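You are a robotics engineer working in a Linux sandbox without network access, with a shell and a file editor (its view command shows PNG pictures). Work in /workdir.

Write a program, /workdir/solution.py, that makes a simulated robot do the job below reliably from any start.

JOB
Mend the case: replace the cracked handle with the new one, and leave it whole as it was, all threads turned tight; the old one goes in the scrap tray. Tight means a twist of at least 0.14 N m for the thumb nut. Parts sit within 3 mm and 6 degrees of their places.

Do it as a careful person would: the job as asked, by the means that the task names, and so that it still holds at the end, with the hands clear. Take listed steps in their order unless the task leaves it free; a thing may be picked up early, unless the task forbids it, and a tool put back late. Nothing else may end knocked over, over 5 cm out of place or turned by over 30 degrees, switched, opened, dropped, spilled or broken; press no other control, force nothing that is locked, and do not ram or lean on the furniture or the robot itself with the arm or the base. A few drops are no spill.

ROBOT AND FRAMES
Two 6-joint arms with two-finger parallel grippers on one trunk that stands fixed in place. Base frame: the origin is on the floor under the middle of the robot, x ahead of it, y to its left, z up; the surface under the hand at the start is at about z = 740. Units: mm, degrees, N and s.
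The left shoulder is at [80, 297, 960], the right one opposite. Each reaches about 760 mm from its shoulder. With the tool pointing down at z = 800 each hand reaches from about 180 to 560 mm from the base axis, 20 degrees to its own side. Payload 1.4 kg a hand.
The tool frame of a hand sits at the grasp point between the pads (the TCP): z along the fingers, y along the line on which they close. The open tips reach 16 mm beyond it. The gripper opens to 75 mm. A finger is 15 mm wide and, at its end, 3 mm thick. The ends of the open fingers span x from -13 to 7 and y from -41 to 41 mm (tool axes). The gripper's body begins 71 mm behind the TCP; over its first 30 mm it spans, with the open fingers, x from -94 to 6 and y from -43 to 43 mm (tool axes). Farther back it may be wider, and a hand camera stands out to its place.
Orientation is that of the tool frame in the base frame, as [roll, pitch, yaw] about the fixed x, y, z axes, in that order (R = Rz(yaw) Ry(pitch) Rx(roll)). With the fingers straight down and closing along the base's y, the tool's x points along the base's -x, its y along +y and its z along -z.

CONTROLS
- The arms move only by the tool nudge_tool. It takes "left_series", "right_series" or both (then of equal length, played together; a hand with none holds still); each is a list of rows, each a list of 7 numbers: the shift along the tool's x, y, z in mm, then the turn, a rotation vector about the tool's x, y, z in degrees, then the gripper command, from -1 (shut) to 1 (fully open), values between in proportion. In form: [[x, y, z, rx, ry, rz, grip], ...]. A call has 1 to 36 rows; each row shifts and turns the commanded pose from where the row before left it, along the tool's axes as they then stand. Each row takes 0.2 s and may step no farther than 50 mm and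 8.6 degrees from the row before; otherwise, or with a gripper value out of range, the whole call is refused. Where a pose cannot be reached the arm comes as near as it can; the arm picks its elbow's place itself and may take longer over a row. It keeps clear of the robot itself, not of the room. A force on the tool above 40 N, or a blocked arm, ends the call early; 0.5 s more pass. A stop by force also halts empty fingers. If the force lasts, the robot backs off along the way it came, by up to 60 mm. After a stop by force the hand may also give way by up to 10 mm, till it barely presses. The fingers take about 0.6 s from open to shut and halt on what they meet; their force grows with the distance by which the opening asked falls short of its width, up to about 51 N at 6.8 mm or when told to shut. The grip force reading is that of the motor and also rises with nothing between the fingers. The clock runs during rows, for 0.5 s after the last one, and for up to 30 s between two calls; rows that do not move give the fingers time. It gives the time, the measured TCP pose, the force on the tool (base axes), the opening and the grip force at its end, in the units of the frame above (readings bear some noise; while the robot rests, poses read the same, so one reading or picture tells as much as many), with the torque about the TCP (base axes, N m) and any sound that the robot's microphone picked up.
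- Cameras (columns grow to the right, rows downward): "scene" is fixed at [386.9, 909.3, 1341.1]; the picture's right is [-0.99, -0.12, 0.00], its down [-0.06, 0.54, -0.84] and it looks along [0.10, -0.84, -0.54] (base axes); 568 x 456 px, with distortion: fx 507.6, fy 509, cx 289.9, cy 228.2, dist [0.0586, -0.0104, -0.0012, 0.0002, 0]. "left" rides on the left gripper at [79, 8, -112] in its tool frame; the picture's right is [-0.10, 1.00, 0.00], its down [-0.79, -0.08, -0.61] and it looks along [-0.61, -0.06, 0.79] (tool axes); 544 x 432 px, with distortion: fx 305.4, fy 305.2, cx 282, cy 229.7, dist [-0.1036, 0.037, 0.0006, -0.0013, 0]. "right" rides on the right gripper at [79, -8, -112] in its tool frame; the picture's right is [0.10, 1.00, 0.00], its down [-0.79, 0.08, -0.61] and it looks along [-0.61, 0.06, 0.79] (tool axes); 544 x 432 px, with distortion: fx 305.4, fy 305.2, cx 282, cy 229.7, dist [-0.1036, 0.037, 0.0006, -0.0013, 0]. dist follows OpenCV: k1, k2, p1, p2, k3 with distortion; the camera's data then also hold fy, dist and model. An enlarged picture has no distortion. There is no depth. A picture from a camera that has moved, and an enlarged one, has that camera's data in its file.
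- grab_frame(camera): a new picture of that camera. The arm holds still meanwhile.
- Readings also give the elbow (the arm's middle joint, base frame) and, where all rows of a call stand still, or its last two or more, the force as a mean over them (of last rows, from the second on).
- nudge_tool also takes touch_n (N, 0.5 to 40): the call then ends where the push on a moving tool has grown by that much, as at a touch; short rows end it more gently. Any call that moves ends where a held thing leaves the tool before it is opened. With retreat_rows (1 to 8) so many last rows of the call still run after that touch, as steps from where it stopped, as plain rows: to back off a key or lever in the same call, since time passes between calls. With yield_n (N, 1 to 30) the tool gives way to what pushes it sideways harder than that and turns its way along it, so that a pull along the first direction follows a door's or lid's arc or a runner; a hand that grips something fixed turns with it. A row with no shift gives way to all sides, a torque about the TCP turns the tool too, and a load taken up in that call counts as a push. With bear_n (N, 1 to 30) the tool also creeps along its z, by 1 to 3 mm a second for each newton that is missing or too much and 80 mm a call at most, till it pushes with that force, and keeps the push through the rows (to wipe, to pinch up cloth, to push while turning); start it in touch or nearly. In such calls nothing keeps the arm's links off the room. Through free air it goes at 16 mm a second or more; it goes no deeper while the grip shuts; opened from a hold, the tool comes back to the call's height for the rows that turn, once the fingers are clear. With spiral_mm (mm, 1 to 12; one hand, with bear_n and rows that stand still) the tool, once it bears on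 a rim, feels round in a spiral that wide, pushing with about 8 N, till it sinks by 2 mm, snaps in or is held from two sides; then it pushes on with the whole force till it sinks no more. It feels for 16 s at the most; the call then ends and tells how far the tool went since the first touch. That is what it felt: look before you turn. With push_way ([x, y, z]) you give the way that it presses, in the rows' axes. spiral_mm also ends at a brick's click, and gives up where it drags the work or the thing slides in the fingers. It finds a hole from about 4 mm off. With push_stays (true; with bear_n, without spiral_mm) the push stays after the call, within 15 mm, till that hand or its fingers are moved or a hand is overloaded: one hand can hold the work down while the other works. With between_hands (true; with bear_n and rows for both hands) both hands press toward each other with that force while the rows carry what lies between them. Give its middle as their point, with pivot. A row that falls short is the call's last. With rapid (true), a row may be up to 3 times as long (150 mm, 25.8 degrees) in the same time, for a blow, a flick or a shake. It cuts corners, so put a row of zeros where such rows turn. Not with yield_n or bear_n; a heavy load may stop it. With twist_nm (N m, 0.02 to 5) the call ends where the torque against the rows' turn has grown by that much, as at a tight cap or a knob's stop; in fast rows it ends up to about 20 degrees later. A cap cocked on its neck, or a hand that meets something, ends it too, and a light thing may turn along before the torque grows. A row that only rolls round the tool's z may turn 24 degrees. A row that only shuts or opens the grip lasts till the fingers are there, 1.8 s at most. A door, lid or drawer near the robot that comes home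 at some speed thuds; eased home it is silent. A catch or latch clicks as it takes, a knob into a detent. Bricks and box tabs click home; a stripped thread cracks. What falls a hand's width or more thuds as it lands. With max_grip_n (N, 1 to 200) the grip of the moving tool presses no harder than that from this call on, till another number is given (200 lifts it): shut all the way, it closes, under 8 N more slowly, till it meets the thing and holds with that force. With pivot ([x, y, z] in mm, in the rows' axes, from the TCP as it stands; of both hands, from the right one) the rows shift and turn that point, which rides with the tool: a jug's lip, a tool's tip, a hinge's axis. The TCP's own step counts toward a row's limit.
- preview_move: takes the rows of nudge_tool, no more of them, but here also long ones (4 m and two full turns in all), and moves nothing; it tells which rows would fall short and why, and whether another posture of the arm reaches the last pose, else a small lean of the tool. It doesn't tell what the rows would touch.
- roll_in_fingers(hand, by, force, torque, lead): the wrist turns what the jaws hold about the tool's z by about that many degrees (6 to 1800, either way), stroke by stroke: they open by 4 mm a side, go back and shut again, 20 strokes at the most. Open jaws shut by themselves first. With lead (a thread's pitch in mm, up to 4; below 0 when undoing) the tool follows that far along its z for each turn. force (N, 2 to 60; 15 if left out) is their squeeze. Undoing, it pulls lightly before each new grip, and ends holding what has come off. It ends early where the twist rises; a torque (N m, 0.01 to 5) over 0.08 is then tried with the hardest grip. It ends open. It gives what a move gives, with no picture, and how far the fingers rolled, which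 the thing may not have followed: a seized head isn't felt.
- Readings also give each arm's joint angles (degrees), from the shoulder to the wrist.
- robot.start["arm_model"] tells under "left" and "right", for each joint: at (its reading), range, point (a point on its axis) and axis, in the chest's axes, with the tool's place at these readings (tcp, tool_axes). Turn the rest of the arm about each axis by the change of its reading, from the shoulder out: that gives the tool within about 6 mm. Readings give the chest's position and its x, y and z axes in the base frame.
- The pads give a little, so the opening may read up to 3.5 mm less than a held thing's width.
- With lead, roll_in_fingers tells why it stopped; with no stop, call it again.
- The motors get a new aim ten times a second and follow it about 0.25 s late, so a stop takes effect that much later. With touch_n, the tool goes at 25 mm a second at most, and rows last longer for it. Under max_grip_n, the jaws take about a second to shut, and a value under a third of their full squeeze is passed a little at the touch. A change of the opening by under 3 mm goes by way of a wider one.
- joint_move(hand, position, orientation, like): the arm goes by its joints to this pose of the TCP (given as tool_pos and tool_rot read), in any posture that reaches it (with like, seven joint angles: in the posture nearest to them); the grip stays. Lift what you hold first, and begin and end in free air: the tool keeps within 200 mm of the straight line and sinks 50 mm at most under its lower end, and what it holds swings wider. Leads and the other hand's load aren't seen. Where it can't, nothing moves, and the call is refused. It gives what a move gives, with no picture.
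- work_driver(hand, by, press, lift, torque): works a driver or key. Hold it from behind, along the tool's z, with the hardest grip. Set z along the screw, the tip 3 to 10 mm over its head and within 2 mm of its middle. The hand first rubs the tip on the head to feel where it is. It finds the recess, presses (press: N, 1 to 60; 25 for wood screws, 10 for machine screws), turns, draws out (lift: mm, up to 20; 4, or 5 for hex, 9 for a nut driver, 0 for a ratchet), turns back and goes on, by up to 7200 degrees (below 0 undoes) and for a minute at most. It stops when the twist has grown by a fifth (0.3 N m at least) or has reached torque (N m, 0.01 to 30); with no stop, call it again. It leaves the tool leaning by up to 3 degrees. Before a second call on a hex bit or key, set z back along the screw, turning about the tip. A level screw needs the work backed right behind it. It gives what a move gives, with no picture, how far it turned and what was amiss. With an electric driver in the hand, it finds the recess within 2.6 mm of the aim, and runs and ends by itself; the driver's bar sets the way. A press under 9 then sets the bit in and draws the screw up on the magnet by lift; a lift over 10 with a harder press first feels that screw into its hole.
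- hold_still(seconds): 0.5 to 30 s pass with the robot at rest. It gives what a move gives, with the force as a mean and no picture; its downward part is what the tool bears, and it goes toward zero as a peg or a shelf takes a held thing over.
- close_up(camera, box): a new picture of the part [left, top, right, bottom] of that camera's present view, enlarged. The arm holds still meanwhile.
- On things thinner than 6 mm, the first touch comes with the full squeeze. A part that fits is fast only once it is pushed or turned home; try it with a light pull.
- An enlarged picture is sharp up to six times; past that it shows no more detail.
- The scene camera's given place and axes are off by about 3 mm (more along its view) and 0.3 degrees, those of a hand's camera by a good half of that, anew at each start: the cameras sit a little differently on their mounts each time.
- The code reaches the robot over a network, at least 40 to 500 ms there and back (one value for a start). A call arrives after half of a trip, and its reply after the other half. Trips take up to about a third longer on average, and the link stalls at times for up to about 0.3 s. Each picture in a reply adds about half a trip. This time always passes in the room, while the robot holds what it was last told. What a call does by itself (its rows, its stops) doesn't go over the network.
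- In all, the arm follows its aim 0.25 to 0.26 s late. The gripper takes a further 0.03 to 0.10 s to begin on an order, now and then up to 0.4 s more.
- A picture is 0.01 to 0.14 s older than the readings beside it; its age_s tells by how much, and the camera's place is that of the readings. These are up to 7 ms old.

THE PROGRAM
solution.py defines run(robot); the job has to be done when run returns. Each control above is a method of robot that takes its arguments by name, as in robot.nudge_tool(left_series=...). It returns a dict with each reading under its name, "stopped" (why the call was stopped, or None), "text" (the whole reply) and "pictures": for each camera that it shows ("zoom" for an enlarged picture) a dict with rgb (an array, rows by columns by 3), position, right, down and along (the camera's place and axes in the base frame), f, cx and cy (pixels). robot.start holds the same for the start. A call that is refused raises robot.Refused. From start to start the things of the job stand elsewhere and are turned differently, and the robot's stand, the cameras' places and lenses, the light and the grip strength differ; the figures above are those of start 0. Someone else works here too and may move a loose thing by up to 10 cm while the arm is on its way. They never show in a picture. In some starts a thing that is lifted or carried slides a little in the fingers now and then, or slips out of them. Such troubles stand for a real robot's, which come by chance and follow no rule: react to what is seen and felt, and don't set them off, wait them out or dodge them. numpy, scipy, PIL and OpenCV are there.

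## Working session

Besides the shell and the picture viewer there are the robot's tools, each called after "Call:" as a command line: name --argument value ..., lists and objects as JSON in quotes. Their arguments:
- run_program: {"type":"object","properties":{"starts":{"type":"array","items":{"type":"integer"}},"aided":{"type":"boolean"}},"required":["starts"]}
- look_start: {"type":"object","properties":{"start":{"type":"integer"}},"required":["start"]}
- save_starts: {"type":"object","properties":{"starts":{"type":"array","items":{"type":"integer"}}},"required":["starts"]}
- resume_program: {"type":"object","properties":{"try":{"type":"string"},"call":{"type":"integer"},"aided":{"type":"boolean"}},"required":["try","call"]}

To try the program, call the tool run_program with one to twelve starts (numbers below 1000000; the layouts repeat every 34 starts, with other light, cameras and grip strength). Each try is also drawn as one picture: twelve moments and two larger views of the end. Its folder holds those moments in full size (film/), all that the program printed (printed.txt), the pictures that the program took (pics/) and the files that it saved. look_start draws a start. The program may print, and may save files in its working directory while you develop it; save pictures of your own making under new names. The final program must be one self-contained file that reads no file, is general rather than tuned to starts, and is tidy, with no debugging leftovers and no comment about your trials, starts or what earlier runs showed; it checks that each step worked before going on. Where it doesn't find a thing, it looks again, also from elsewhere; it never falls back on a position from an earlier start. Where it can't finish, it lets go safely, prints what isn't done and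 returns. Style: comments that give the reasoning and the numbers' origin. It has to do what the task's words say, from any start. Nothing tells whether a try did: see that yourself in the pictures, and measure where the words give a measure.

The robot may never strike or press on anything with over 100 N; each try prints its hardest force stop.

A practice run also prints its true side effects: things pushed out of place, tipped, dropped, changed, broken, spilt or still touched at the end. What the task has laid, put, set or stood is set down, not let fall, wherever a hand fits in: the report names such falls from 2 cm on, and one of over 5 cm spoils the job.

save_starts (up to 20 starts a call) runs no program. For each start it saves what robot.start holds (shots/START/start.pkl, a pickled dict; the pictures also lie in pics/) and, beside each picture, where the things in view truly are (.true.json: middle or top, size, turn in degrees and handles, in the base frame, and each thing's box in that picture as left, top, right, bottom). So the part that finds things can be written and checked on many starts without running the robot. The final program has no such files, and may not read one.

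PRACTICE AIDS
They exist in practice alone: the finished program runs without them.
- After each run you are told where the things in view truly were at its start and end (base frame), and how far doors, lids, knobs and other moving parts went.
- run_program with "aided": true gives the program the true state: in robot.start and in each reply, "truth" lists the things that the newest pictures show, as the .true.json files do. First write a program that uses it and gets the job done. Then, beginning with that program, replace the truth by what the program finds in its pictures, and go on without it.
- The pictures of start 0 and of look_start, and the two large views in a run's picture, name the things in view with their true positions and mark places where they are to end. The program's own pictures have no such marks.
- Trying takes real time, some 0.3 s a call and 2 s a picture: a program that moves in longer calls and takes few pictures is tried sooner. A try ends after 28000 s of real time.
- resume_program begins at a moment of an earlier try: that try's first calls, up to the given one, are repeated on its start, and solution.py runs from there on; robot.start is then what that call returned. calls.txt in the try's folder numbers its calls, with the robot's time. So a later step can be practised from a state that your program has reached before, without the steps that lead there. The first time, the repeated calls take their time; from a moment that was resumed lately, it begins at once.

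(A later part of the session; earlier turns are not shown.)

View /workdir/v/sc0.png

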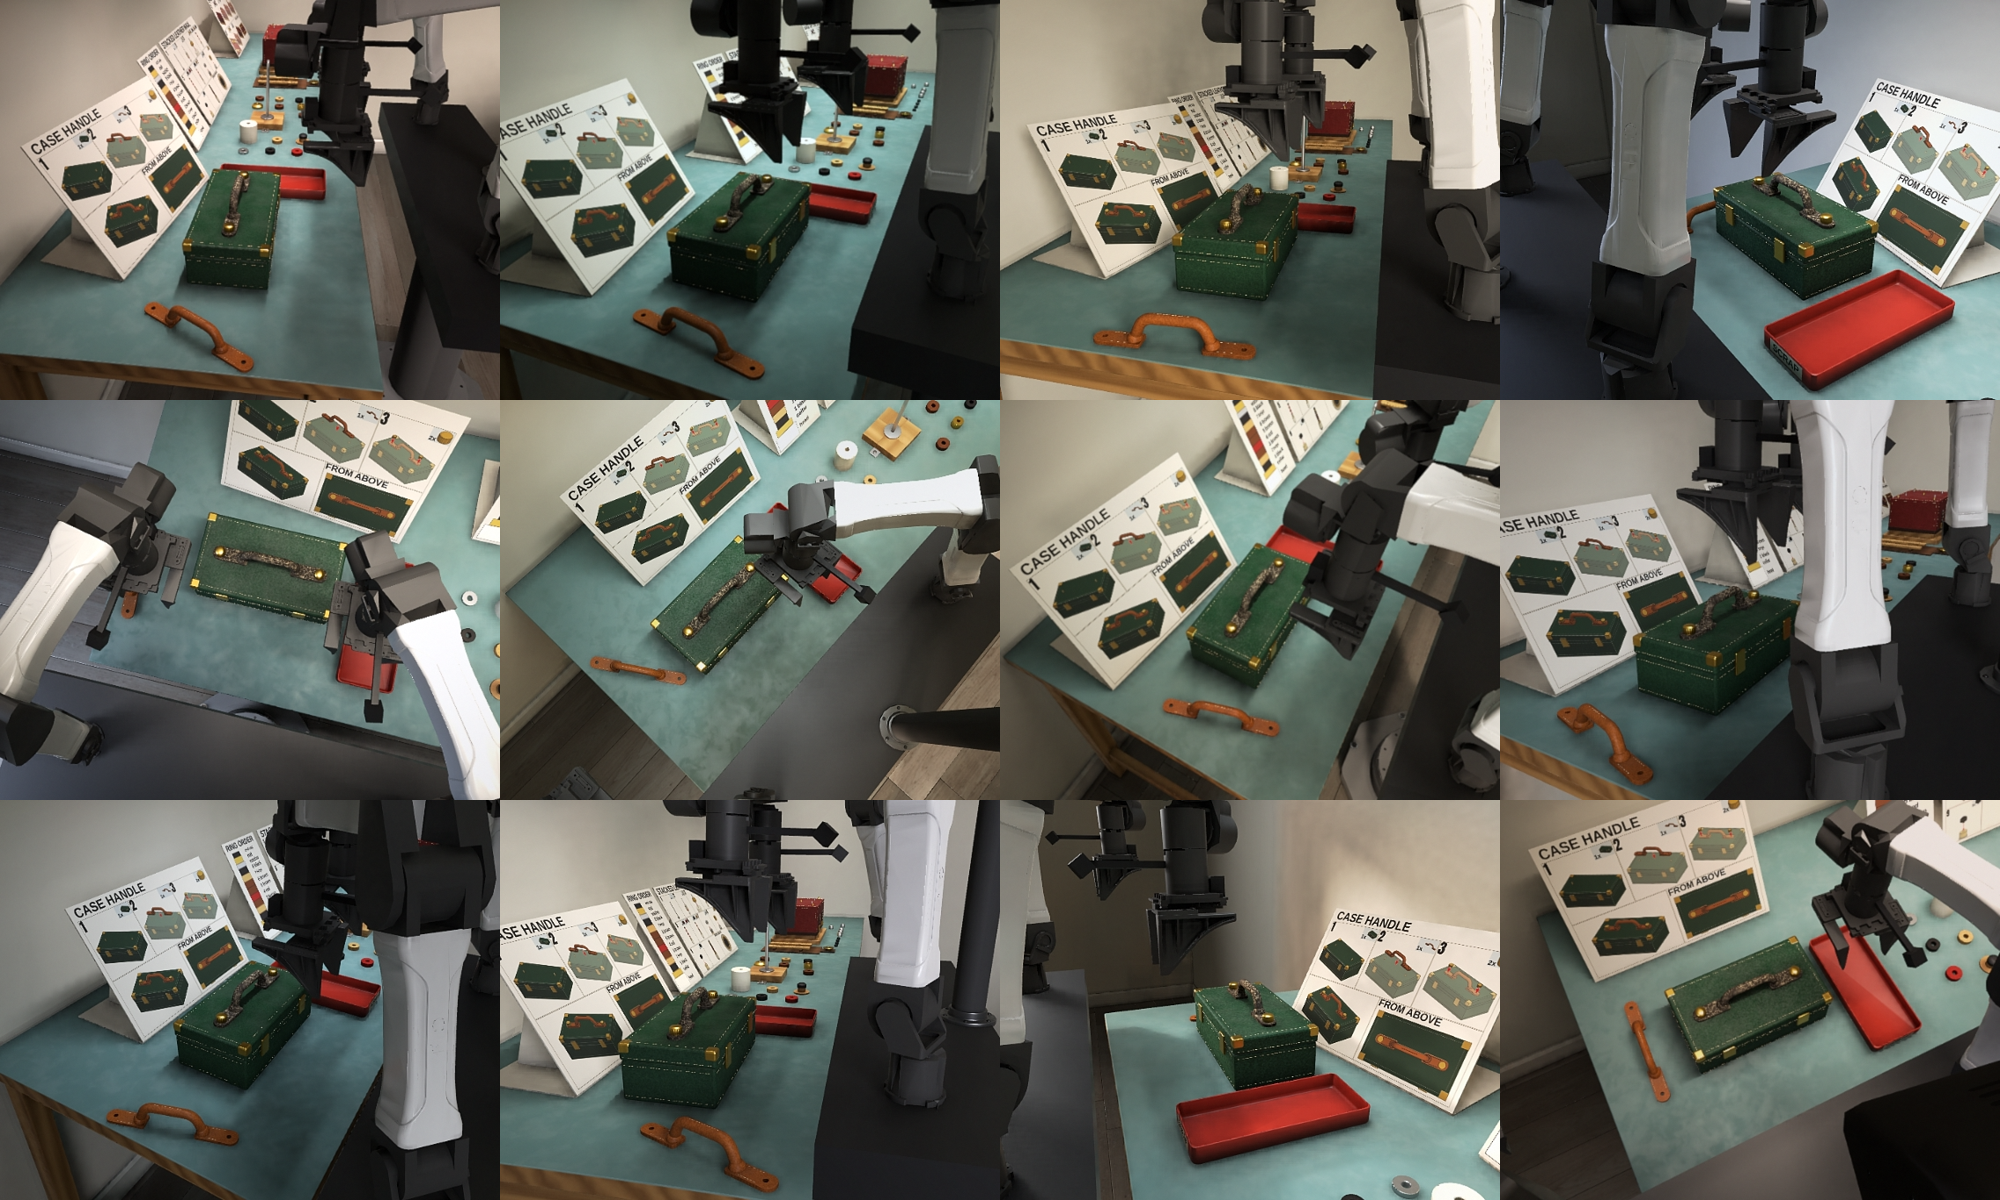

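View /workdir/v/sc1.png

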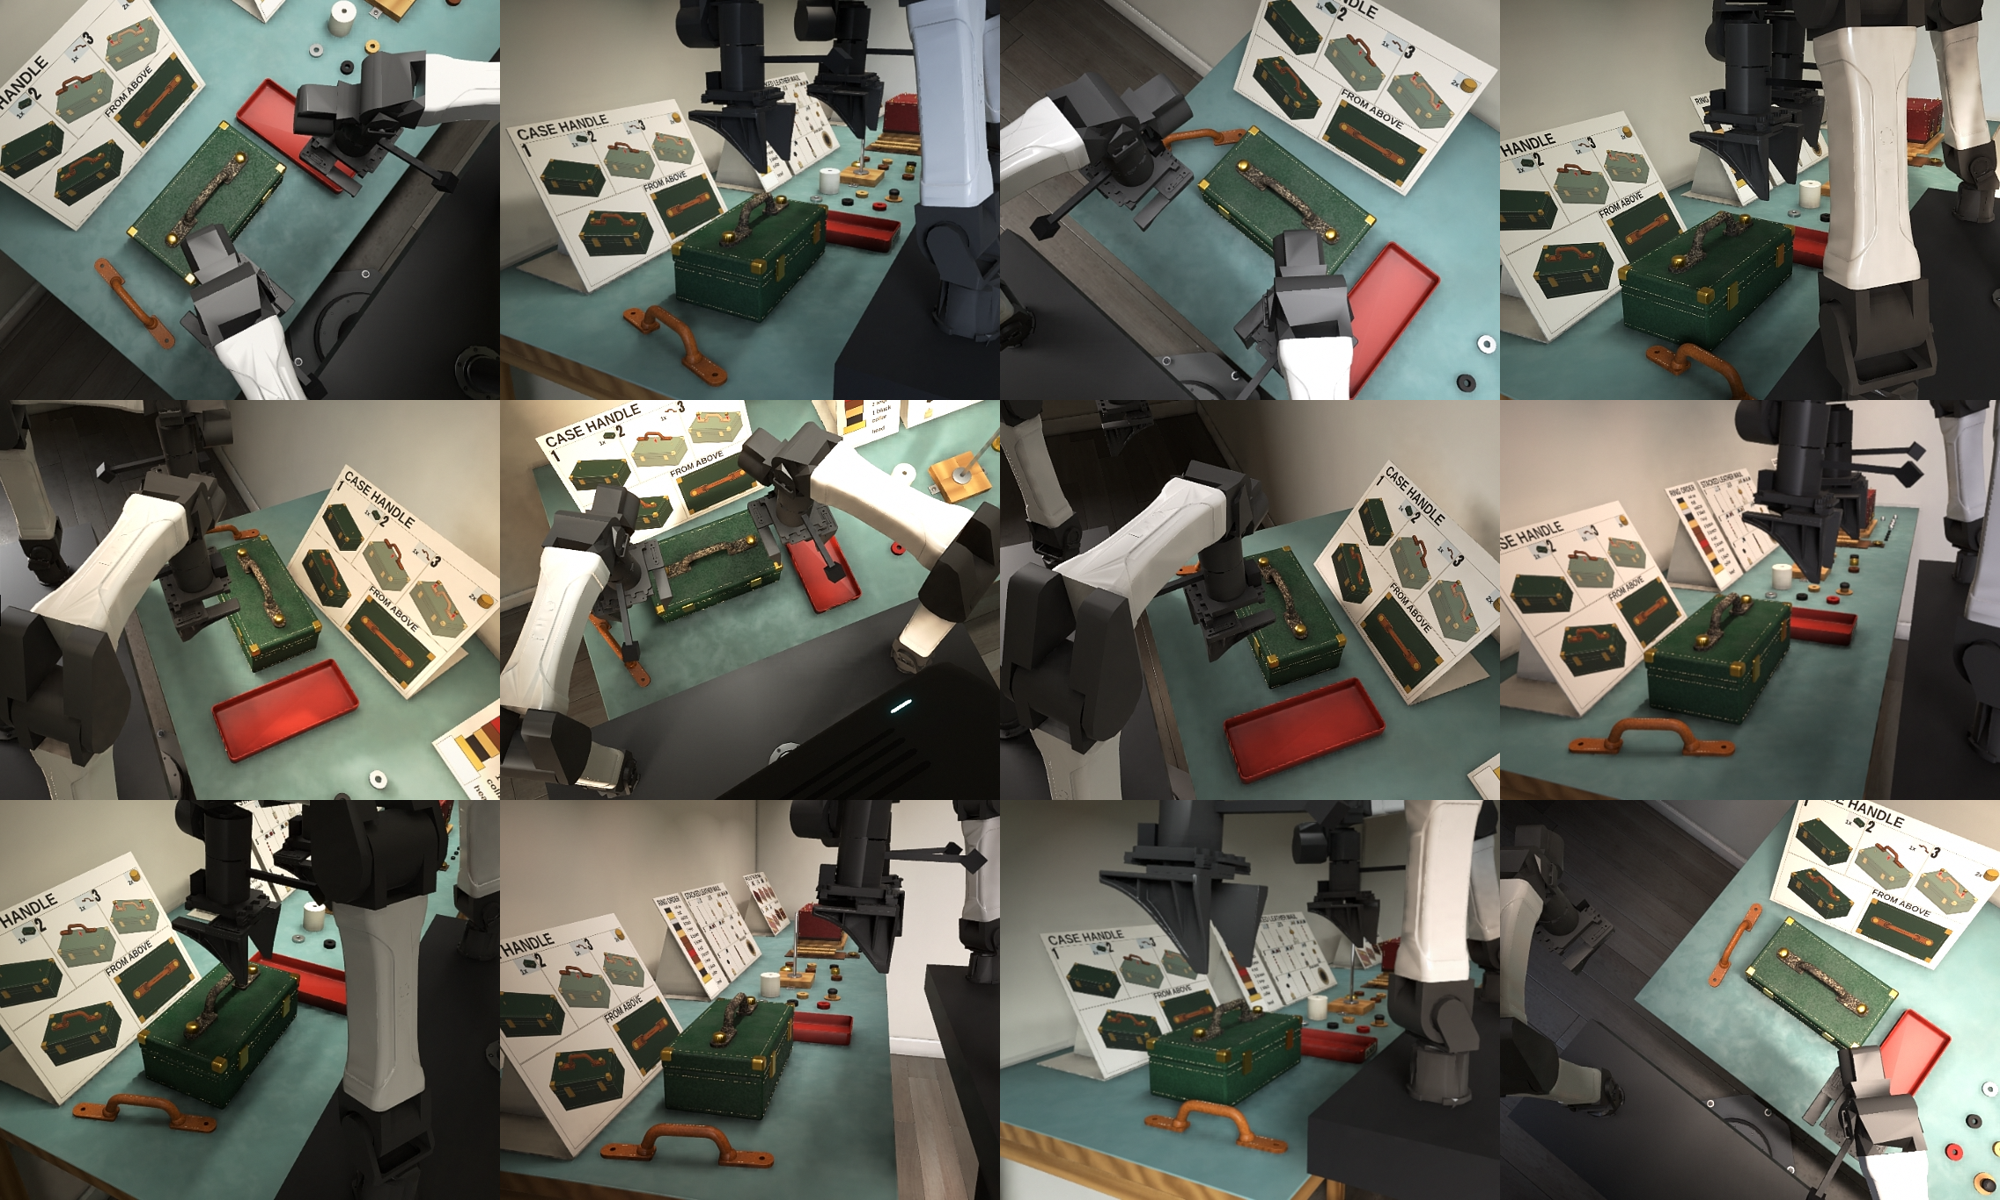

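View /workdir/v/sc2.png

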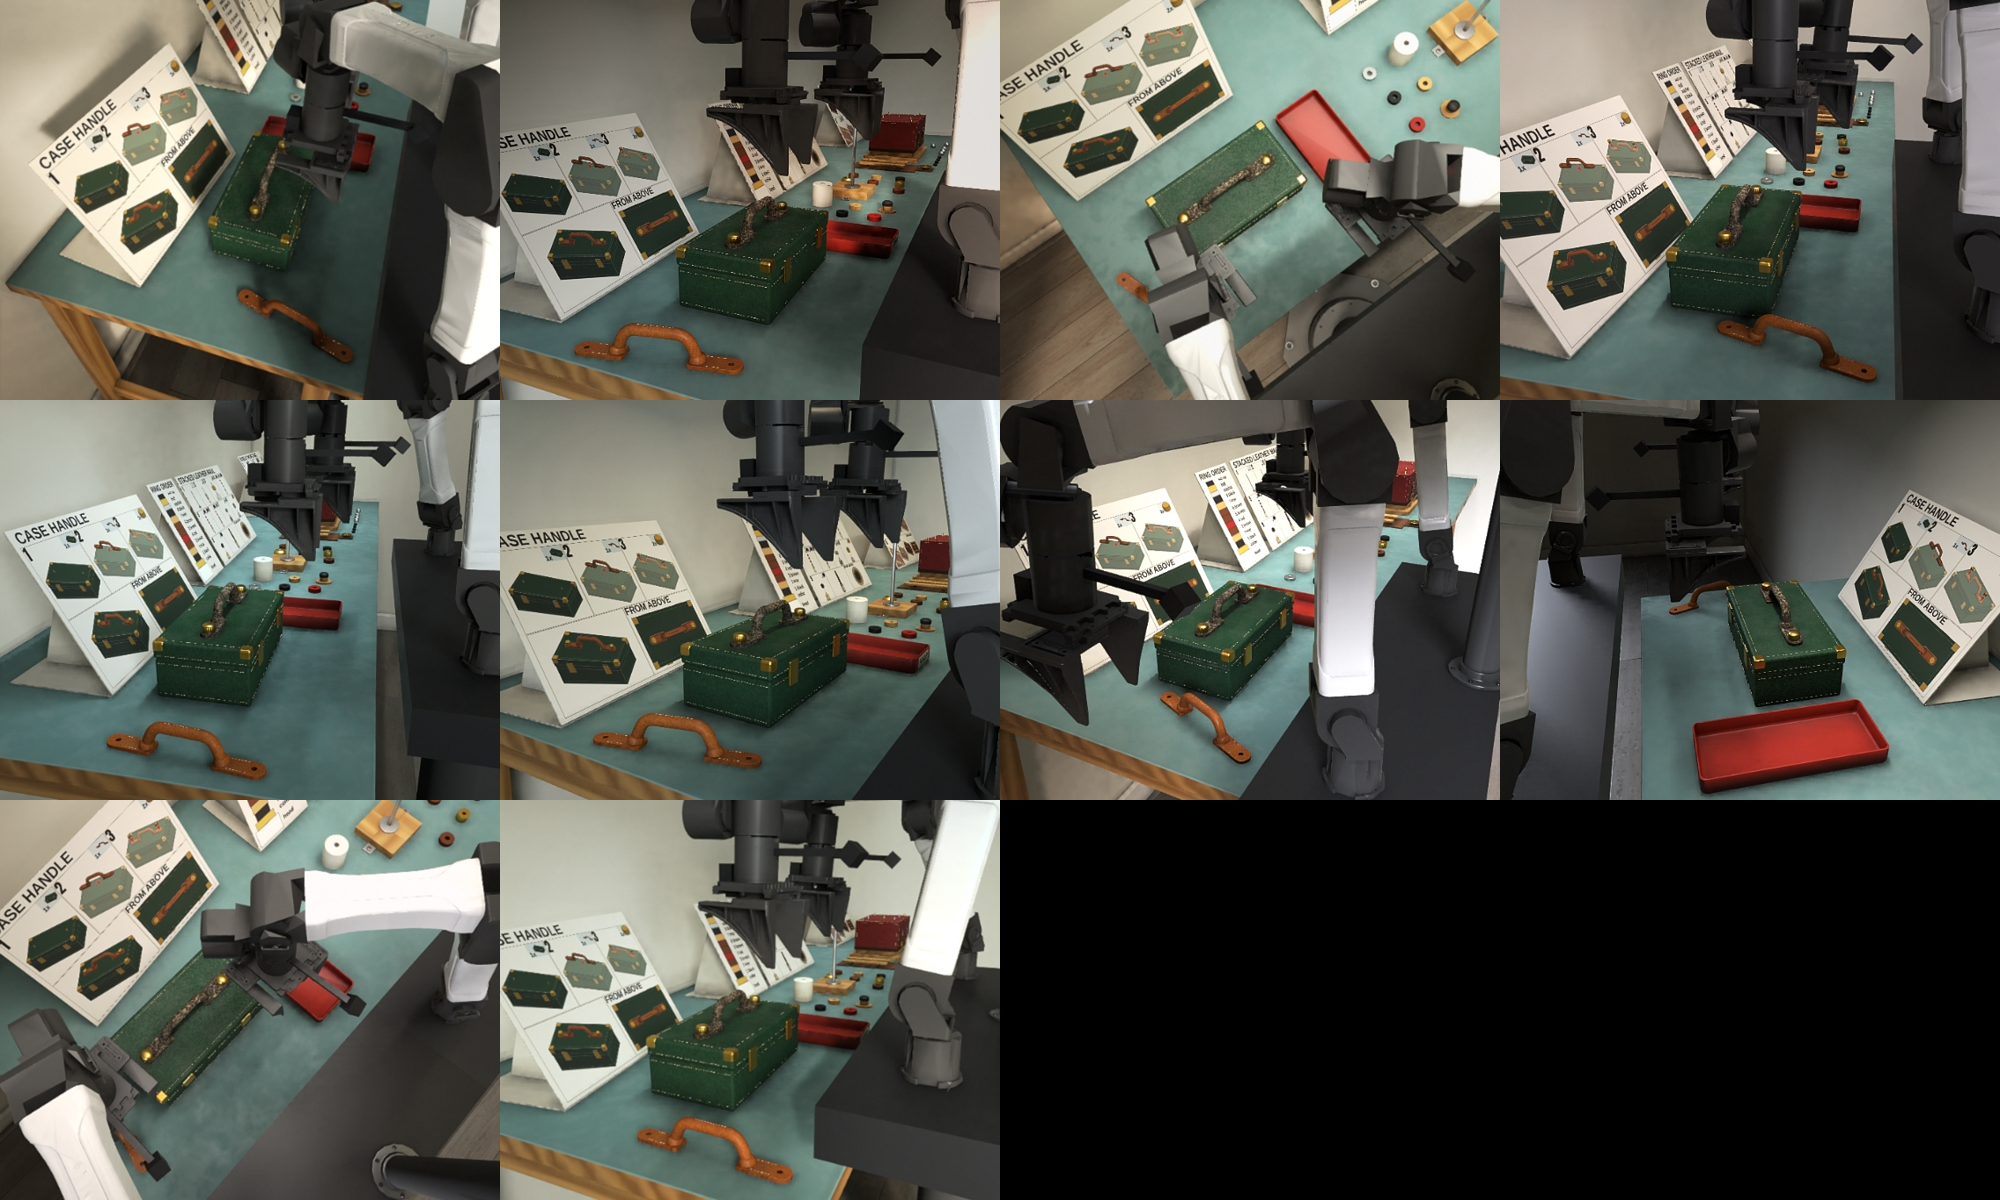

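```bash
cd /workdir; cat > solution.py <<'E'
import numpy as np, pickle
from scipy.spatial.transform import Rotation as Ro
LOG=[]
def pose(r,h):
    return np.array(r[h+'_tool_pos'],float), Ro.from_euler('xyz',r[h+'_tool_rot'],degrees=True).as_matrix()
def run(robot):
    def call(name,**k):
        try:
            r=getattr(robot,name)(**k)
        except robot.Refused as e:
            print(name,'REFUSED',e); return None
        LOG.append((name,k,r)); print('==',name,{a:(b if 'series' not in a else len(b)) for a,b in k.items()}); print(r['text']); print('keys',list(r.keys()), list(r.get('pictures',{})))
        return r
    cmd={h:pose(robot.start,h) for h in ('left','right')}
    def go(h,p,R,g=1):
        p0,R0=cmd[h]; p=np.array(p,float)
        rv=Ro.from_matrix(R0.T@R).as_rotvec()
        n=int(max(np.linalg.norm(p-p0)/30,np.degrees(np.linalg.norm(rv))/7))+1
        rows=[]
        for i in range(n):
            Ri=R0@Ro.from_rotvec(rv*i/n).as_matrix()
            rows.append(list(Ri.T@(p-p0)/n)+list(np.degrees(rv/n))+[g])
        r=call('nudge_tool',**{h+'_series':rows})
        cmd[h]=(p,R)
        pm,Rm=pose(r,h)
        print('ERR',np.round(pm-p,1),np.round(Ro.from_matrix(Rm@R.T).as_rotvec(degrees=True),2))
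        return r
    print(robot.start.get('truth'))
    D=np.diag([-1.,1,-1])
    Rz=lambda a:Ro.from_euler('z',a,degrees=True).as_matrix()
    Ry=lambda a:Ro.from_euler('y',a,degrees=True).as_matrix()
    call('close_up',camera='scene',box=[10,70,250,320])
    call('close_up',camera='scene',box=[220,190,320,280])
    call('close_up',camera='scene',box=[160,330,300,430])
    go('right',[300,-200,1000],D)
    go('left',[450,150,1000],D)
    go('left',[515,250,1000],D)
    go('left',[515,250,930],D)
    call('close_up',camera='left',box=[220,150,340,270])
    go('left',[515,250,895],D)
    call('close_up',camera='left',box=[220,150,340,270])
    go('left',[515,250,895],D,g=-0.2)
    go('left',[515,250,895],D,g=-1)
    go('left',[515,250,1000],D)
    go('left',[500,150,1050],Ry(20)@D)
    go('left',[450,380,950],Ry(20)@D)
    go('left',[450,150,1000],Ry(-25)@D)
    call('close_up',camera='left',box=[100,100,444,400])
    pickle.dump(LOG,open('log.pkl','wb'))
E
```

```text
(no output)
```

Call:
run_program --starts '[0]' --aided true

```text
start 0: the program ran to its end; ended at 17 s after 17 calls; force stops 0; side effects: none; picture: runs/003_start0/film.png
truly, at the start (base frame, mm): handle middle [548.0, 412.0, 765.0], turned 152.0 degrees; thumb nut middle [515.0, 250.0, 853.0], turned -90.0 degrees; thumb nut middle [515.0, 50.0, 853.0], turned -90.0 degrees; cracked handle middle [515.0, 150.0, 865.0], turned -90.0 degrees; scrap tray top [465.0, -95.0, 744.0], turned -90.0 degrees; case middle [513.0, 150.0, 796.0], turned -90.0 degrees; scrap tray middle [465.0, -95.0, 755.0], turned -90.0 degrees; leather ring middle [405.0, -290.0, 746.0], turned -90.0 degrees; leather ring middle [485.0, -290.0, 746.0], turned -90.0 degrees; rubber end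 cap middle [390.0, -375.0, 759.0], turned -90.0 degrees; plug stand middle [390.0, -375.0, 748.0], turned -90.0 degrees
truly, at the end (base frame, mm): handle middle [548.0, 412.0, 765.0], turned 152.0 degrees; thumb nut middle [515.0, 250.0, 853.0], turned -90.0 degrees; thumb nut middle [515.0, 50.0, 853.0], turned -90.0 degrees; cracked handle middle [515.0, 150.0, 865.0], turned -90.0 degrees; scrap tray top [465.0, -95.0, 744.0], turned -90.0 degrees; case middle [513.0, 150.0, 796.0], turned -90.0 degrees; leather ring middle [405.0, -290.0, 746.0], turned -90.0 degrees; rubber end cap middle [390.0, -375.0, 759.0], turned -90.0 degrees; scrap tray middle [465.0, -95.0, 755.0], turned -90.0 degrees; plug stand middle [390.0, -375.0, 748.0], turned -90.0 degrees; leather ring middle [485.0, -290.0, 746.0], turned -90.0 degrees; leather ring middle [470.0, -365.0, 746.0], turned -90.0 degrees; steel washer middle [565.0, -282.0, 744.0], turned -90.0 degrees; maul head middle [560.0, -365.0, 770.0], turned -90.0 degrees; leaflet middle [768.0, 74.0, 873.0], turned -101.0 degrees; maul core middle [515.0, -510.0, 850.0], turned -90.0 degrees
: 0.1
left_joint angles: [-19.6, 33.0, 0.0, 83.7, 62.8, 89.9, -19.6]
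left_elbow: [214.7, 355.4, 1179.2]
right_tool_pos: [298.4, -198.7, 998.7]
right_tool_rot: [-179.8, -0.3, 179.9]
right_ft_force: [0.7, 0.5, 0.5]
right_moment: [-0.05, -0.01, -0.04]
right_finger_gap: 74.7
right_finger_force: 0.1
right_joint angles: [19.8, 6.4, 0.0, 93.6, 80.3, 90.1, 19.8]
right_elbow: [105.5, -280.8, 1222.4]
left joints allow a turn about the tool's z of: [100.0, -140.0]
chest position: [-0.1, 0.1, 960.3]
chest axes: [[1.0, 0.0, 0.0], [0.0, 1.0, 0.0], [0.0, 0.0, 1.0]]
keys ['stopped', 'text', 'clock', 'left_tool_pos', 'left_tool_rot', 'left_ft_force', 'left_moment', 'left_finger_gap', 'left_finger_force', 'left_joint angles', 'left_elbow', 'right_tool_pos', 'right_tool_rot', 'right_ft_force', 'right_moment', 'right_finger_gap', 'right_finger_force', 'right_joint angles', 'right_elbow', "left joints allow a turn about the tool's z of", 'chest position', 'chest axes', 'truth', 'pictures'] []
ERR [-46.3  58.  -65.7] [ -0.  -20.5   0. ]
== nudge_tool {'left_series': 8}
clock: 16.6
left_tool_pos: [388.9, 210.0, 929.9]
left_tool_rot: [-179.4, 45.5, -179.7]
left_ft_force: [-1.1, 2.5, -0.8]
left_moment: [-0.01, 0.02, -0.09]
left_finger_gap: 74.7
left_finger_force: 0.1
left_joint angles: [20.2, -11.0, 0.0, 135.1, 12.2, 103.9, 14.7]
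left_elbow: [31.9, 312.4, 1219.3]
right_tool_pos: [298.3, -198.7, 998.7]
right_tool_rot: [-179.8, -0.3, 179.9]
right_ft_force: [0.8, 0.1, -0.3]
right_moment: [0.04, 0.06, -0.01]
right_finger_gap: 74.7
right_finger_force: 0.0
right_joint angles: [19.8, 6.4, 0.0, 93.6, 80.3, 90.1, 19.8]
right_elbow: [105.5, -280.8, 1222.4]
left joints allow a turn about the tool's z of: [140.0, -100.0]
chest position: [-0.1, 0.1, 960.3]
chest axes: [[1.0, 0.0, 0.0], [0.0, 1.0, 0.0], [0.0, 0.0, 1.0]]
keys ['stopped', 'text', 'clock', 'left_tool_pos', 'left_tool_rot', 'left_ft_force', 'left_moment', 'left_finger_gap', 'left_finger_force', 'left_joint angles', 'left_elbow', 'right_tool_pos', 'right_tool_rot', 'right_ft_force', 'right_moment', 'right_finger_gap', 'right_finger_force', 'right_joint angles', 'right_elbow', "left joints allow a turn about the tool's z of", 'chest position', 'chest axes', 'truth', 'pictures'] []
ERR [-61.1  60.  -70.1] [ -0.44 -20.5   -0.05]
== close_up {'camera': 'left', 'box': [100, 100, 444, 400]}
1.38 times; it has an f, cx and cy of its own
keys ['stopped', 'text', '1.38 times; it has an f, cx and cy of its own', 'truth', 'pictures'] ['zoom']
```

```bash
cd /workdir; ls runs/003_start0 runs/003_start0/pics; cat runs/003_start0/calls.txt | cut -c1-200; grep -e '^==' -e ERR -e left_tool -e left_ft -e left_finger runs/003_start0/printed.txt
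```

```text
runs/003_start0:
calls.txt
film
film.png
log.pkl
pics
printed.txt
solution.py

runs/003_start0/pics:
000_left.json
000_left.png
000_right.json
000_right.png
000_scene.json
000_scene.png
001_zoom.json
001_zoom.png
002_zoom.json
002_zoom.png
003_zoom.json
003_zoom.png
009_zoom.json
009_zoom.png
011_zoom.json
011_zoom.png
020_zoom.json
020_zoom.png
1 0.1 s close_up
2 0.3 s close_up
3 0.4 s close_up
4 2.3 s nudge_tool
5 3.9 s nudge_tool
6 5.0 s nudge_tool
7 6.2 s nudge_tool
8 6.3 s close_up
9 7.4 s nudge_tool
10 7.5 s close_up
11 8.8 s nudge_tool
12 9.8 s nudge_tool
13 11.2 s nudge_tool
14 12.0 s nudge_tool
15 14.4 s nudge_tool
16 16.6 s nudge_tool
17 16.8 s close_up
== close_up {'camera': 'scene', 'box': [10, 70, 250, 320]}
== close_up {'camera': 'scene', 'box': [220, 190, 320, 280]}
== close_up {'camera': 'scene', 'box': [160, 330, 300, 430]}
== nudge_tool {'right_series': 6}
left_tool_pos: [297.7, 258.0, 1000.0]
left_tool_rot: [-179.4, 0.0, -180.0]
left_ft_force: [0.5, -0.9, -0.3]
left_finger_gap: 75.1
left_finger_force: 0.1
keys ['stopped', 'text', 'clock', 'left_tool_pos', 'left_tool_rot', 'left_ft_force', 'left_moment', 'left_finger_gap', 'left_finger_force', 'left_joint angles', 'left_elbow', 'right_tool_pos', 'right_tool_rot', 'right_ft_force', 'right_moment', 'right_finger_gap', 'right_finger_force', 'right_joint angles', 'right_elbow', "right joints allow a turn about the tool's z of", 'chest position', 'chest axes', 'truth', 'pictures'] []
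ERR [-1.4  1.4 -1.2] [-0.1  0.2  0. ]
== nudge_tool {'left_series': 7}
left_tool_pos: [402.2, 184.3, 998.1]
left_tool_rot: [-179.4, 0.4, 179.9]
left_ft_force: [-5.8, 1.9, -3.1]
left_finger_gap: 75.1
left_finger_force: 0.0
keys ['stopped', 'text', 'clock', 'left_tool_pos', 'left_tool_rot', 'left_ft_force', 'left_moment', 'left_finger_gap', 'left_finger_force', 'left_joint angles', 'left_elbow', 'left hand out of reach, approached as far as the arm can', 'right_tool_pos', 'right_tool_rot', 'right_ft_force', 'right_moment', 'right_finger_gap', 'right_finger_force', 'right_joint angles', 'right_elbow', "left joints allow a turn about the tool's z of", 'chest position', 'chest axes', 'truth', 'pictures'] []
ERR [-47.8  34.3  -1.9] [-0.6 -0.4 -0.1]
== nudge_tool {'left_series': 4}
left_tool_pos: [416.5, 207.3, 994.6]
left_tool_rot: [-179.4, 0.7, -179.9]
left_ft_force: [6.0, -0.9, 2.9]
left_finger_gap: 75.1
left_finger_force: 0.0
keys ['stopped', 'text', 'clock', 'left_tool_pos', 'left_tool_rot', 'left_ft_force', 'left_moment', 'left_finger_gap', 'left_finger_force', 'left_joint angles', 'left_elbow', 'left hand out of reach, approached as far as the arm can', 'right_tool_pos', 'right_tool_rot', 'right_ft_force', 'right_moment', 'right_finger_gap', 'right_finger_force', 'right_joint angles', 'right_elbow', "left joints allow a turn about the tool's z of", 'chest position', 'chest axes', 'truth', 'pictures'] []
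ERR [-98.5 -42.7  -5.4] [-0.6 -0.7  0.1]
== nudge_tool {'left_series': 3}
left_tool_pos: [417.8, 207.3, 926.6]
left_tool_rot: [-179.5, 0.5, -179.9]
left_ft_force: [3.2, -2.2, 1.3]
left_finger_gap: 75.1
left_finger_force: 0.1
keys ['stopped', 'text', 'clock', 'left_tool_pos', 'left_tool_rot', 'left_ft_force', 'left_moment', 'left_finger_gap', 'left_finger_force', 'left_joint angles', 'left_elbow', 'right_tool_pos', 'right_tool_rot', 'right_ft_force', 'right_moment', 'right_finger_gap', 'right_finger_force', 'right_joint angles', 'right_elbow', "left joints allow a turn about the tool's z of", 'chest position', 'chest axes', 'truth', 'pictures'] []
ERR [-97.2 -42.7  -3.4] [-0.5 -0.5  0.1]
== close_up {'camera': 'left', 'box': [220, 150, 340, 270]}
== nudge_tool {'left_series': 2}
left_tool_pos: [418.6, 207.6, 895.6]
left_tool_rot: [-179.3, 1.1, -179.9]
left_ft_force: [0.8, -1.0, 1.1]
left_finger_gap: 75.1
left_finger_force: 0.0
keys ['stopped', 'text', 'clock', 'left_tool_pos', 'left_tool_rot', 'left_ft_force', 'left_moment', 'left_finger_gap', 'left_finger_force', 'left_joint angles', 'left_elbow', 'right_tool_pos', 'right_tool_rot', 'right_ft_force', 'right_moment', 'right_finger_gap', 'right_finger_force', 'right_joint angles', 'right_elbow', "left joints allow a turn about the tool's z of", 'chest position', 'chest axes', 'truth', 'pictures'] []
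ERR [-96.4 -42.4   0.6] [-0.7  -1.1   0.09]
== close_up {'camera': 'left', 'box': [220, 150, 340, 270]}
== nudge_tool {'left_series': 1}
left_tool_pos: [418.0, 208.2, 893.6]
left_tool_rot: [-179.5, 0.6, 179.9]
left_ft_force: [-1.2, 0.6, -1.2]
left_finger_gap: 29.7
left_finger_force: 0.1
keys ['stopped', 'text', 'clock', 'left_tool_pos', 'left_tool_rot', 'left_ft_force', 'left_mean force', 'left_moment', 'left_finger_gap', 'left_finger_force', 'left_joint angles', 'left_elbow', 'right_tool_pos', 'right_tool_rot', 'right_ft_force', 'right_mean force', 'right_moment', 'right_finger_gap', 'right_finger_force', 'right_joint angles', 'right_elbow', "left joints allow a turn about the tool's z of", 'chest position', 'chest axes', 'truth', 'pictures'] []
ERR [-97.  -41.8  -1.4] [-0.5 -0.6 -0.1]
== nudge_tool {'left_series': 1}
left_tool_pos: [418.1, 208.4, 892.7]
left_tool_rot: [-179.4, 0.7, 179.9]
left_ft_force: [0.0, -0.5, -0.1]
left_finger_gap: 0.0
left_finger_force: 39.4
keys ['stopped', 'text', 'clock', 'left_tool_pos', 'left_tool_rot', 'left_ft_force', 'left_mean force', 'left_moment', 'left_finger_gap', 'left_finger_force', 'left_joint angles', 'left_elbow', 'right_tool_pos', 'right_tool_rot', 'right_ft_force', 'right_mean force', 'right_moment', 'right_finger_gap', 'right_finger_force', 'right_joint angles', 'right_elbow', "left joints allow a turn about the tool's z of", 'chest position', 'chest axes', 'truth', 'pictures'] []
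ERR [-96.9 -41.6  -2.3] [-0.6 -0.7 -0.1]
== nudge_tool {'left_series': 4}
left_tool_pos: [417.0, 207.8, 997.5]
left_tool_rot: [-179.3, 1.2, 179.8]
left_ft_force: [-7.1, 1.9, -4.0]
left_finger_gap: 74.7
left_finger_force: 0.0
keys ['stopped', 'text', 'clock', 'left_tool_pos', 'left_tool_rot', 'left_ft_force', 'left_moment', 'left_finger_gap', 'left_finger_force', 'left_joint angles', 'left_elbow', 'right_tool_pos', 'right_tool_rot', 'right_ft_force', 'right_moment', 'right_finger_gap', 'right_finger_force', 'right_joint angles', 'right_elbow', "left joints allow a turn about the tool's z of", 'chest position', 'chest axes', 'truth', 'pictures'] []
ERR [-98.  -42.2  -2.5] [-0.7  -1.2  -0.21]
== nudge_tool {'left_series': 4}
left_tool_pos: [417.6, 208.7, 997.8]
left_tool_rot: [-179.3, 1.3, 179.9]
left_ft_force: [-3.4, 0.9, -0.9]
left_finger_gap: 74.7
left_finger_force: 0.0
keys ['stopped', 'text', 'clock', 'left_tool_pos', 'left_tool_rot', 'left_ft_force', 'left_moment', 'left_finger_gap', 'left_finger_force', 'left_joint angles', 'left_elbow', 'left hand out of reach, approached as far as the arm can', 'right_tool_pos', 'right_tool_rot', 'right_ft_force', 'right_moment', 'right_finger_gap', 'right_finger_force', 'right_joint angles', 'right_elbow', "left joints allow a turn about the tool's z of", 'chest position', 'chest axes', 'truth', 'pictures'] []
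ERR [-82.4  58.7 -52.2] [-7.10e-01 -2.13e+01  2.00e-02]
== nudge_tool {'left_series': 9}
left_tool_pos: [403.7, 438.0, 884.3]
left_tool_rot: [-180.0, 0.5, -180.0]
left_ft_force: [-4.3, -2.4, -0.8]
left_finger_gap: 74.7
left_finger_force: 0.1
keys ['stopped', 'text', 'clock', 'left_tool_pos', 'left_tool_rot', 'left_ft_force', 'left_moment', 'left_finger_gap', 'left_finger_force', 'left_joint angles', 'left_elbow', 'right_tool_pos', 'right_tool_rot', 'right_ft_force', 'right_moment', 'right_finger_gap', 'right_finger_force', 'right_joint angles', 'right_elbow', "left joints allow a turn about the tool's z of", 'chest position', 'chest axes', 'truth', 'pictures'] []
ERR [-46.3  58.  -65.7] [ -0.  -20.5   0. ]
== nudge_tool {'left_series': 8}
left_tool_pos: [388.9, 210.0, 929.9]
left_tool_rot: [-179.4, 45.5, -179.7]
left_ft_force: [-1.1, 2.5, -0.8]
left_finger_gap: 74.7
left_finger_force: 0.1
keys ['stopped', 'text', 'clock', 'left_tool_pos', 'left_tool_rot', 'left_ft_force', 'left_moment', 'left_finger_gap', 'left_finger_force', 'left_joint angles', 'left_elbow', 'right_tool_pos', 'right_tool_rot', 'right_ft_force', 'right_moment', 'right_finger_gap', 'right_finger_force', 'right_joint angles', 'right_elbow', "left joints allow a turn about the tool's z of", 'chest position', 'chest axes', 'truth', 'pictures'] []
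ERR [-61.1  60.  -70.1] [ -0.44 -20.5   -0.05]
== close_up {'camera': 'left', 'box': [100, 100, 444, 400]}
```

View /workdir/runs/003_start0/film.png

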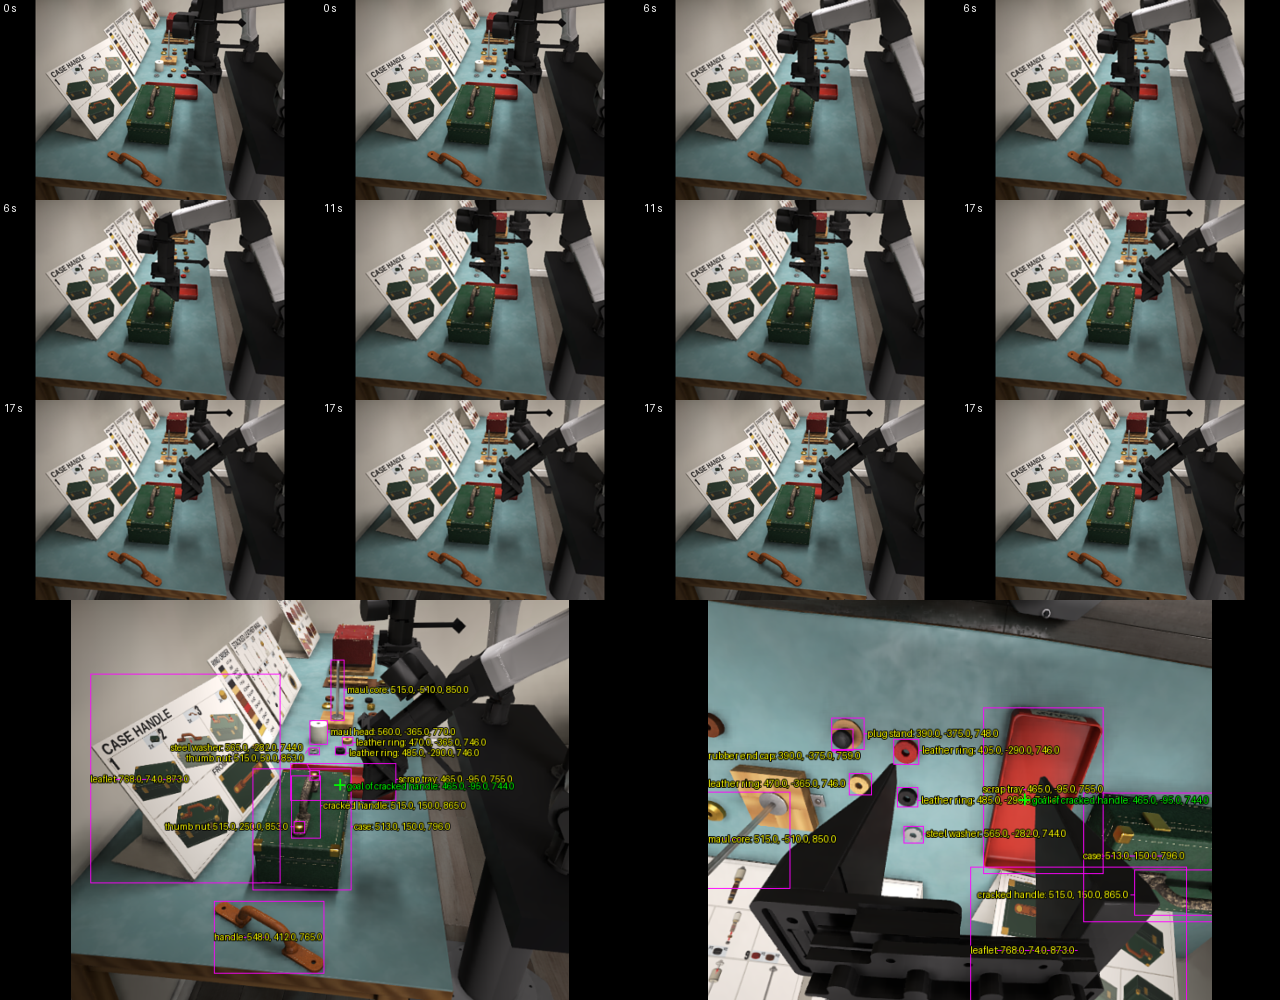

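```bash
cd /workdir; cat > kin.py <<'E'
import numpy as np, pickle
from scipy.spatial.transform import Rotation as Ro
def rot(ax,deg): 
    return Ro.from_rotvec(np.radians(deg)*np.asarray(ax,float)).as_matrix()
class Arm:
    def __init__(s,start,h):
        m=start['arm_model'][h]; s.idx=[0,1,3,4,5,6]
        s.at=np.array(m['at'])[s.idx]; s.ax=np.array(m['axis'])[s.idx]; s.ax/=np.linalg.norm(s.ax,axis=1)[:,None]
        s.pt=np.array(m['point'])[s.idx]+start['chest position']; s.rng=np.array(m['range'])[s.idx]
        s.p=np.array(m['tcp'])+start['chest position']; s.R=np.array(m['tool_axes']).T
    def fk(s,q,jac=False):
        R=np.eye(3); t=np.zeros(3); A=[];P=[]
        for i in range(6):
            A.append(R@s.ax[i]); P.append(R@s.pt[i]+t)
            Ri=rot(s.ax[i],q[i]-s.at[i]); t=t+R@(s.pt[i]-Ri@s.pt[i]); R=R@Ri
        p=R@s.p+t; Rt=R@s.R
        if not jac: return p,Rt
        A=np.array(A);P=np.array(P)
        return p,Rt,np.vstack([np.cross(A,p-P).T,A.T]),P
    def ik(s,p,R,q=None):
        q=s.at.copy() if q is None else np.array(q,float)
        for _ in range(40):
            p0,R0,J,_P=s.fk(q,True)
            e=np.r_[p-p0,200*Ro.from_matrix(R@R0.T).as_rotvec()]
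            if np.linalg.norm(e)<0.01: break
            J=J*np.r_[1,1,1,200,200,200][:,None]
            d=np.degrees(np.linalg.solve(J.T@J+np.eye(6)*20,J.T@e))
            q=q+d*min(1,20/np.abs(d).max())
        return q,np.linalg.norm(e)
    def margin(s,q): return np.minimum(q-s.rng[:,0],s.rng[:,1]-q)
if __name__=='__main__':
    st=pickle.load(open('shots/0/start.pkl','rb'))
    L=pickle.load(open('runs/003_start0/log.pkl','rb'))
    a=Arm(st,'left')
    for n,k,r in L:
        if n=='nudge_tool':
            q=np.array(r['left_joint angles'])[a.idx]; p,R=a.fk(q)
            print(q,np.round(p-r['left_tool_pos'],1),np.round(Ro.from_matrix(R@Ro.from_euler('xyz',r['left_tool_rot'],degrees=True).as_matrix().T).as_rotvec(degrees=True),2))
    D=np.diag([-1.,1,-1])
    for z in (760,800,860,900,950,1000,1050):
        print('z',z)
        for r in (200,250,300,350,400,450,500,550,600):
            q,e=a.ik(np.array([60+r,300,z]),D)
            print('   ',r,np.round(q),round(e,1),np.round(a.margin(q).min()))
E
python3 kin.py; grep -e 'joint angles:' -e reach runs/003_start0/printed.txt | grep -v keys | grep left
```

```text
[ 8.1  2.8 97.2 79.9 89.4  8.2] [0.2 0.1 0.3] [-0.01 -0.01  0.1 ]
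[16.5 30.5 61.5 87.4 89.6 16.4] [0.3 0.2 0.5] [ 0.05 -0.06 -0.  ]
[12.8 32.2 59.6 87.4 89.6 12.9] [-0.2  0.6  0.6] [ 0.03  0.01 -0.  ]
[12.8 31.5 76.3 71.5 89.6 12.9] [0.2 0.2 0.4] [-0.05 -0.09 -0.  ]
[12.8 32.  82.5 64.2 89.6 12.8] [ 0.  -0.2  0.5] [ 0.02 -0.08 -0.1 ]
[12.7 32.5 82.3 64.5 89.6 12.6] [-0.   0.2  0.4] [-0.04  0.   -0.  ]
[12.6 32.4 82.6 64.2 89.6 12.6] [-0.1  0.6  0.6] [0.04 0.   0.1 ]
[12.8 32.  59.3 87.4 89.6 12.6] [0.1 0.1 0. ] [0.03 0.02 0.  ]
[12.7 31.9 59.3 87.4 89.6 12.6] [-0.4 -0.1  0.3] [0.   0.02 0.  ]
[-19.6  33.   83.7  62.8  89.9 -19.6] [ 0.2 -0.   0.3] [ 0.07 -0.01 -0.  ]
[ 20.2 -11.  135.1  12.2 103.9  14.7] [0.1 0.  0.4] [0.   0.07 0.05]
z 760
    200 [  0.  19. 142.  20.  90.   0.] 0.0 33.0
    250 [  0.  26. 129.  25.  90.   0.] 0.0 46.0
    300 [  0.  34. 115.  31.  90.   0.] 0.0 57.0
    350 [  0.  42. 100.  38.  90.   0.] 0.0 50.0
    400 [ 0. 51. 83. 46. 90.  0.] 0.0 42.0
    450 [ 0. 63. 59. 58. 90.  0.] 0.0 30.0
    500 [ 0. 91.  3. 86. 90.  0.] 10.1 1.0
    550 [ 0. 94. -2. 87. 90.  0.] 53.8 -4.0
    600 [ 0. 95. -6. 78. 90.  0.] 72.8 -8.0
z 800
    200 [  0.  10. 139.  31.  90.   0.] 0.0 36.0
    250 [  0.  19. 127.  34.  90.   0.] 0.0 48.0
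    300 [  0.  28. 113.  39.  90.   0.] 0.0 49.0
    350 [ 0. 37. 98. 45. 90.  0.] 0.0 43.0
    400 [ 0. 47. 80. 53. 90.  0.] 0.0 35.0
    450 [ 0. 60. 57. 64. 90.  0.] 0.0 24.0
    500 [ 0. 89. -3. 93. 90.  0.] 13.0 -5.0
    550 [ 0. 72. 33. 70. 90.  0.] 49.6 18.0
    600 [ 0. 74. 30. 73. 90.  0.] 102.9 15.0
z 860
    200 [  0.   1. 132.  47.  90.   0.] 0.0 41.0
    250 [  0.  11. 121.  48.  90.   0.] 0.0 40.0
    300 [  0.  21. 108.  51.  90.   0.] 0.0 37.0
    350 [ 0. 31. 92. 56. 90.  0.] 0.0 32.0
    400 [ 0. 42. 74. 64. 90.  0.] 0.0 24.0
    450 [ 0. 57. 47. 76. 90.  0.] 0.0 12.0
    500 [ 0. 68. 28. 83. 90.  0.] 24.9 5.0
    550 [ 0. 70. 26. 82. 90.  0.] 70.8 6.0
    600 [ 0. 71. 25. 82. 90.  0.] 117.4 6.0
z 900
    200 [  0.  -3. 126.  57.  90.   0.] 0.0 31.0
    250 [  0.   8. 115.  57.  90.   0.] 0.0 31.0
    300 [  0.  18. 102.  60.  90.   0.] 0.0 28.0
    350 [ 0. 29. 87. 64. 90.  0.] 0.0 24.0
    400 [ 0. 41. 67. 72. 90.  0.] 0.0 16.0
    450 [ 0. 59. 35. 86. 90.  0.] 0.0 2.0
    500 [ 0. 66. 25. 89. 90.  0.] 37.2 -1.0
    550 [ 0. 68. 23. 88. 90.  0.] 82.3 0.0
    600 [ 0. 69. 22. 87. 90.  0.] 128.0 1.0
z 950
    200 [  0.  -6. 117.  69.  90.   0.] 0.0 19.0
    250 [  0.   5. 106.  69.  90.   0.] 0.0 19.0
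    300 [ 0. 16. 93. 71. 90.  0.] 0.0 17.0
    350 [ 0. 27. 77. 75. 90.  0.] 0.0 13.0
    400 [ 0. 41. 56. 83. 90.  0.] 0.0 5.0
    450 [ 0. 60. 21. 98. 90.  0.] 12.8 -10.0
    500 [ 0. 63. 20. 96. 90.  0.] 56.0 -8.0
    550 [ 0. 65. 20. 94. 90.  0.] 99.3 -6.0
    600 [ 0. 66. 19. 92. 90.  0.] 143.4 -4.0
z 1000
    200 [  0.  -6. 106.  80.  90.   0.] 0.0 8.0
    250 [ 0.  5. 95. 80. 90.  0.] 0.0 8.0
    300 [ 0. 16. 82. 82. 90.  0.] 0.0 6.0
    350 [ 0. 29. 64. 87. 90.  0.] 0.0 1.0
    400 [ 0. 47. 34. 99. 90.  0.] 0.0 -11.0
    450 [  0.  58.  17. 105.  90.   0.] 36.7 -17.0
    500 [  0.  60.  17. 101.  90.   0.] 76.8 -13.0
    550 [ 0. 62. 17. 98. 90.  0.] 117.9 -10.0
    600 [ 0. 63. 17. 96. 90.  0.] 160.2 -8.0
z 1050
    200 [ 0. -4. 93. 92. 90.  0.] 0.0 -4.0
    250 [ 0.  7. 81. 92. 90.  0.] 0.0 -4.0
    300 [ 0. 19. 67. 95. 90.  0.] 0.0 -7.0
    350 [  0.  34.  44. 102.  90.   0.] 0.0 -14.0
    400 [  0.  50.  17. 112.  90.   0.] 24.8 -24.0
    450 [  0.  53.  17. 108.  90.   0.] 62.4 -20.0
    500 [  0.  56.  17. 105.  90.   0.] 101.0 -17.0
    550 [  0.  58.  17. 102.  90.   0.] 141.0 -14.0
    600 [  0.  59.  17. 100.  90.   0.] 182.2 -12.0
left_joint angles: [8.1, 2.8, 0.0, 97.2, 79.9, 89.4, 8.2]
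left_joint angles: [16.5, 30.5, 0.0, 61.5, 87.4, 89.6, 16.4]
left hand out of reach, approached as far as the arm can: row 5 (row 5: joint 4 at its end (1 is at the shoulder); short by 6.0 mm and 0.0 degrees)
left_joint angles: [12.8, 32.2, 0.0, 59.6, 87.4, 89.6, 12.9]
left hand out of reach, approached as far as the arm can: row 2 (row 2: joint 4 at its end (1 is at the shoulder); short by 30.0 mm and 0.0 degrees)
left_joint angles: [12.8, 31.5, 0.0, 76.3, 71.5, 89.6, 12.9]
left_joint angles: [12.8, 32.0, 0.0, 82.5, 64.2, 89.6, 12.8]
left_joint angles: [12.7, 32.5, 0.0, 82.3, 64.5, 89.6, 12.6]
left_joint angles: [12.6, 32.4, 0.0, 82.6, 64.2, 89.6, 12.6]
left_joint angles: [12.8, 32.0, 0.0, 59.3, 87.4, 89.6, 12.6]
left_joint angles: [12.7, 31.9, 0.0, 59.3, 87.4, 89.6, 12.6]
left hand out of reach, approached as far as the arm can: row 1 (row 1: joint 4 at its end (1 is at the shoulder); short by 29.0 mm and 5.0 degrees)
left_joint angles: [-19.6, 33.0, 0.0, 83.7, 62.8, 89.9, -19.6]
left_joint angles: [20.2, -11.0, 0.0, 135.1, 12.2, 103.9, 14.7]
```

```bash
cd /workdir; python3 -c "
from PIL import Image
ims=[Image.open(f'runs/003_start0/pics/{n}_zoom.png') for n in ['001','002','003','009','011','020']]
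print([i.size for i in ims])
W=Image.new('RGB',(1700,950))
for k,i in enumerate(ims): W.paste(i,((k%3)*568,(k//3)*470))
W.save('v/a.png')"; cat runs/003_start0/pics/009_zoom.json
```

```text
[(568, 453), (568, 453), (568, 453), (544, 435), (544, 435), (544, 435)]
{"position": [337.3, 217.0, 1037.1], "right": [0.0967, 0.9953, -0.0081], "down": [0.7813, -0.0708, 0.62], "along": [0.6166, -0.0662, -0.7845], "f": 1096.6, "cx": 278.9, "cy": 289.6, "age_s": 0.05}
```

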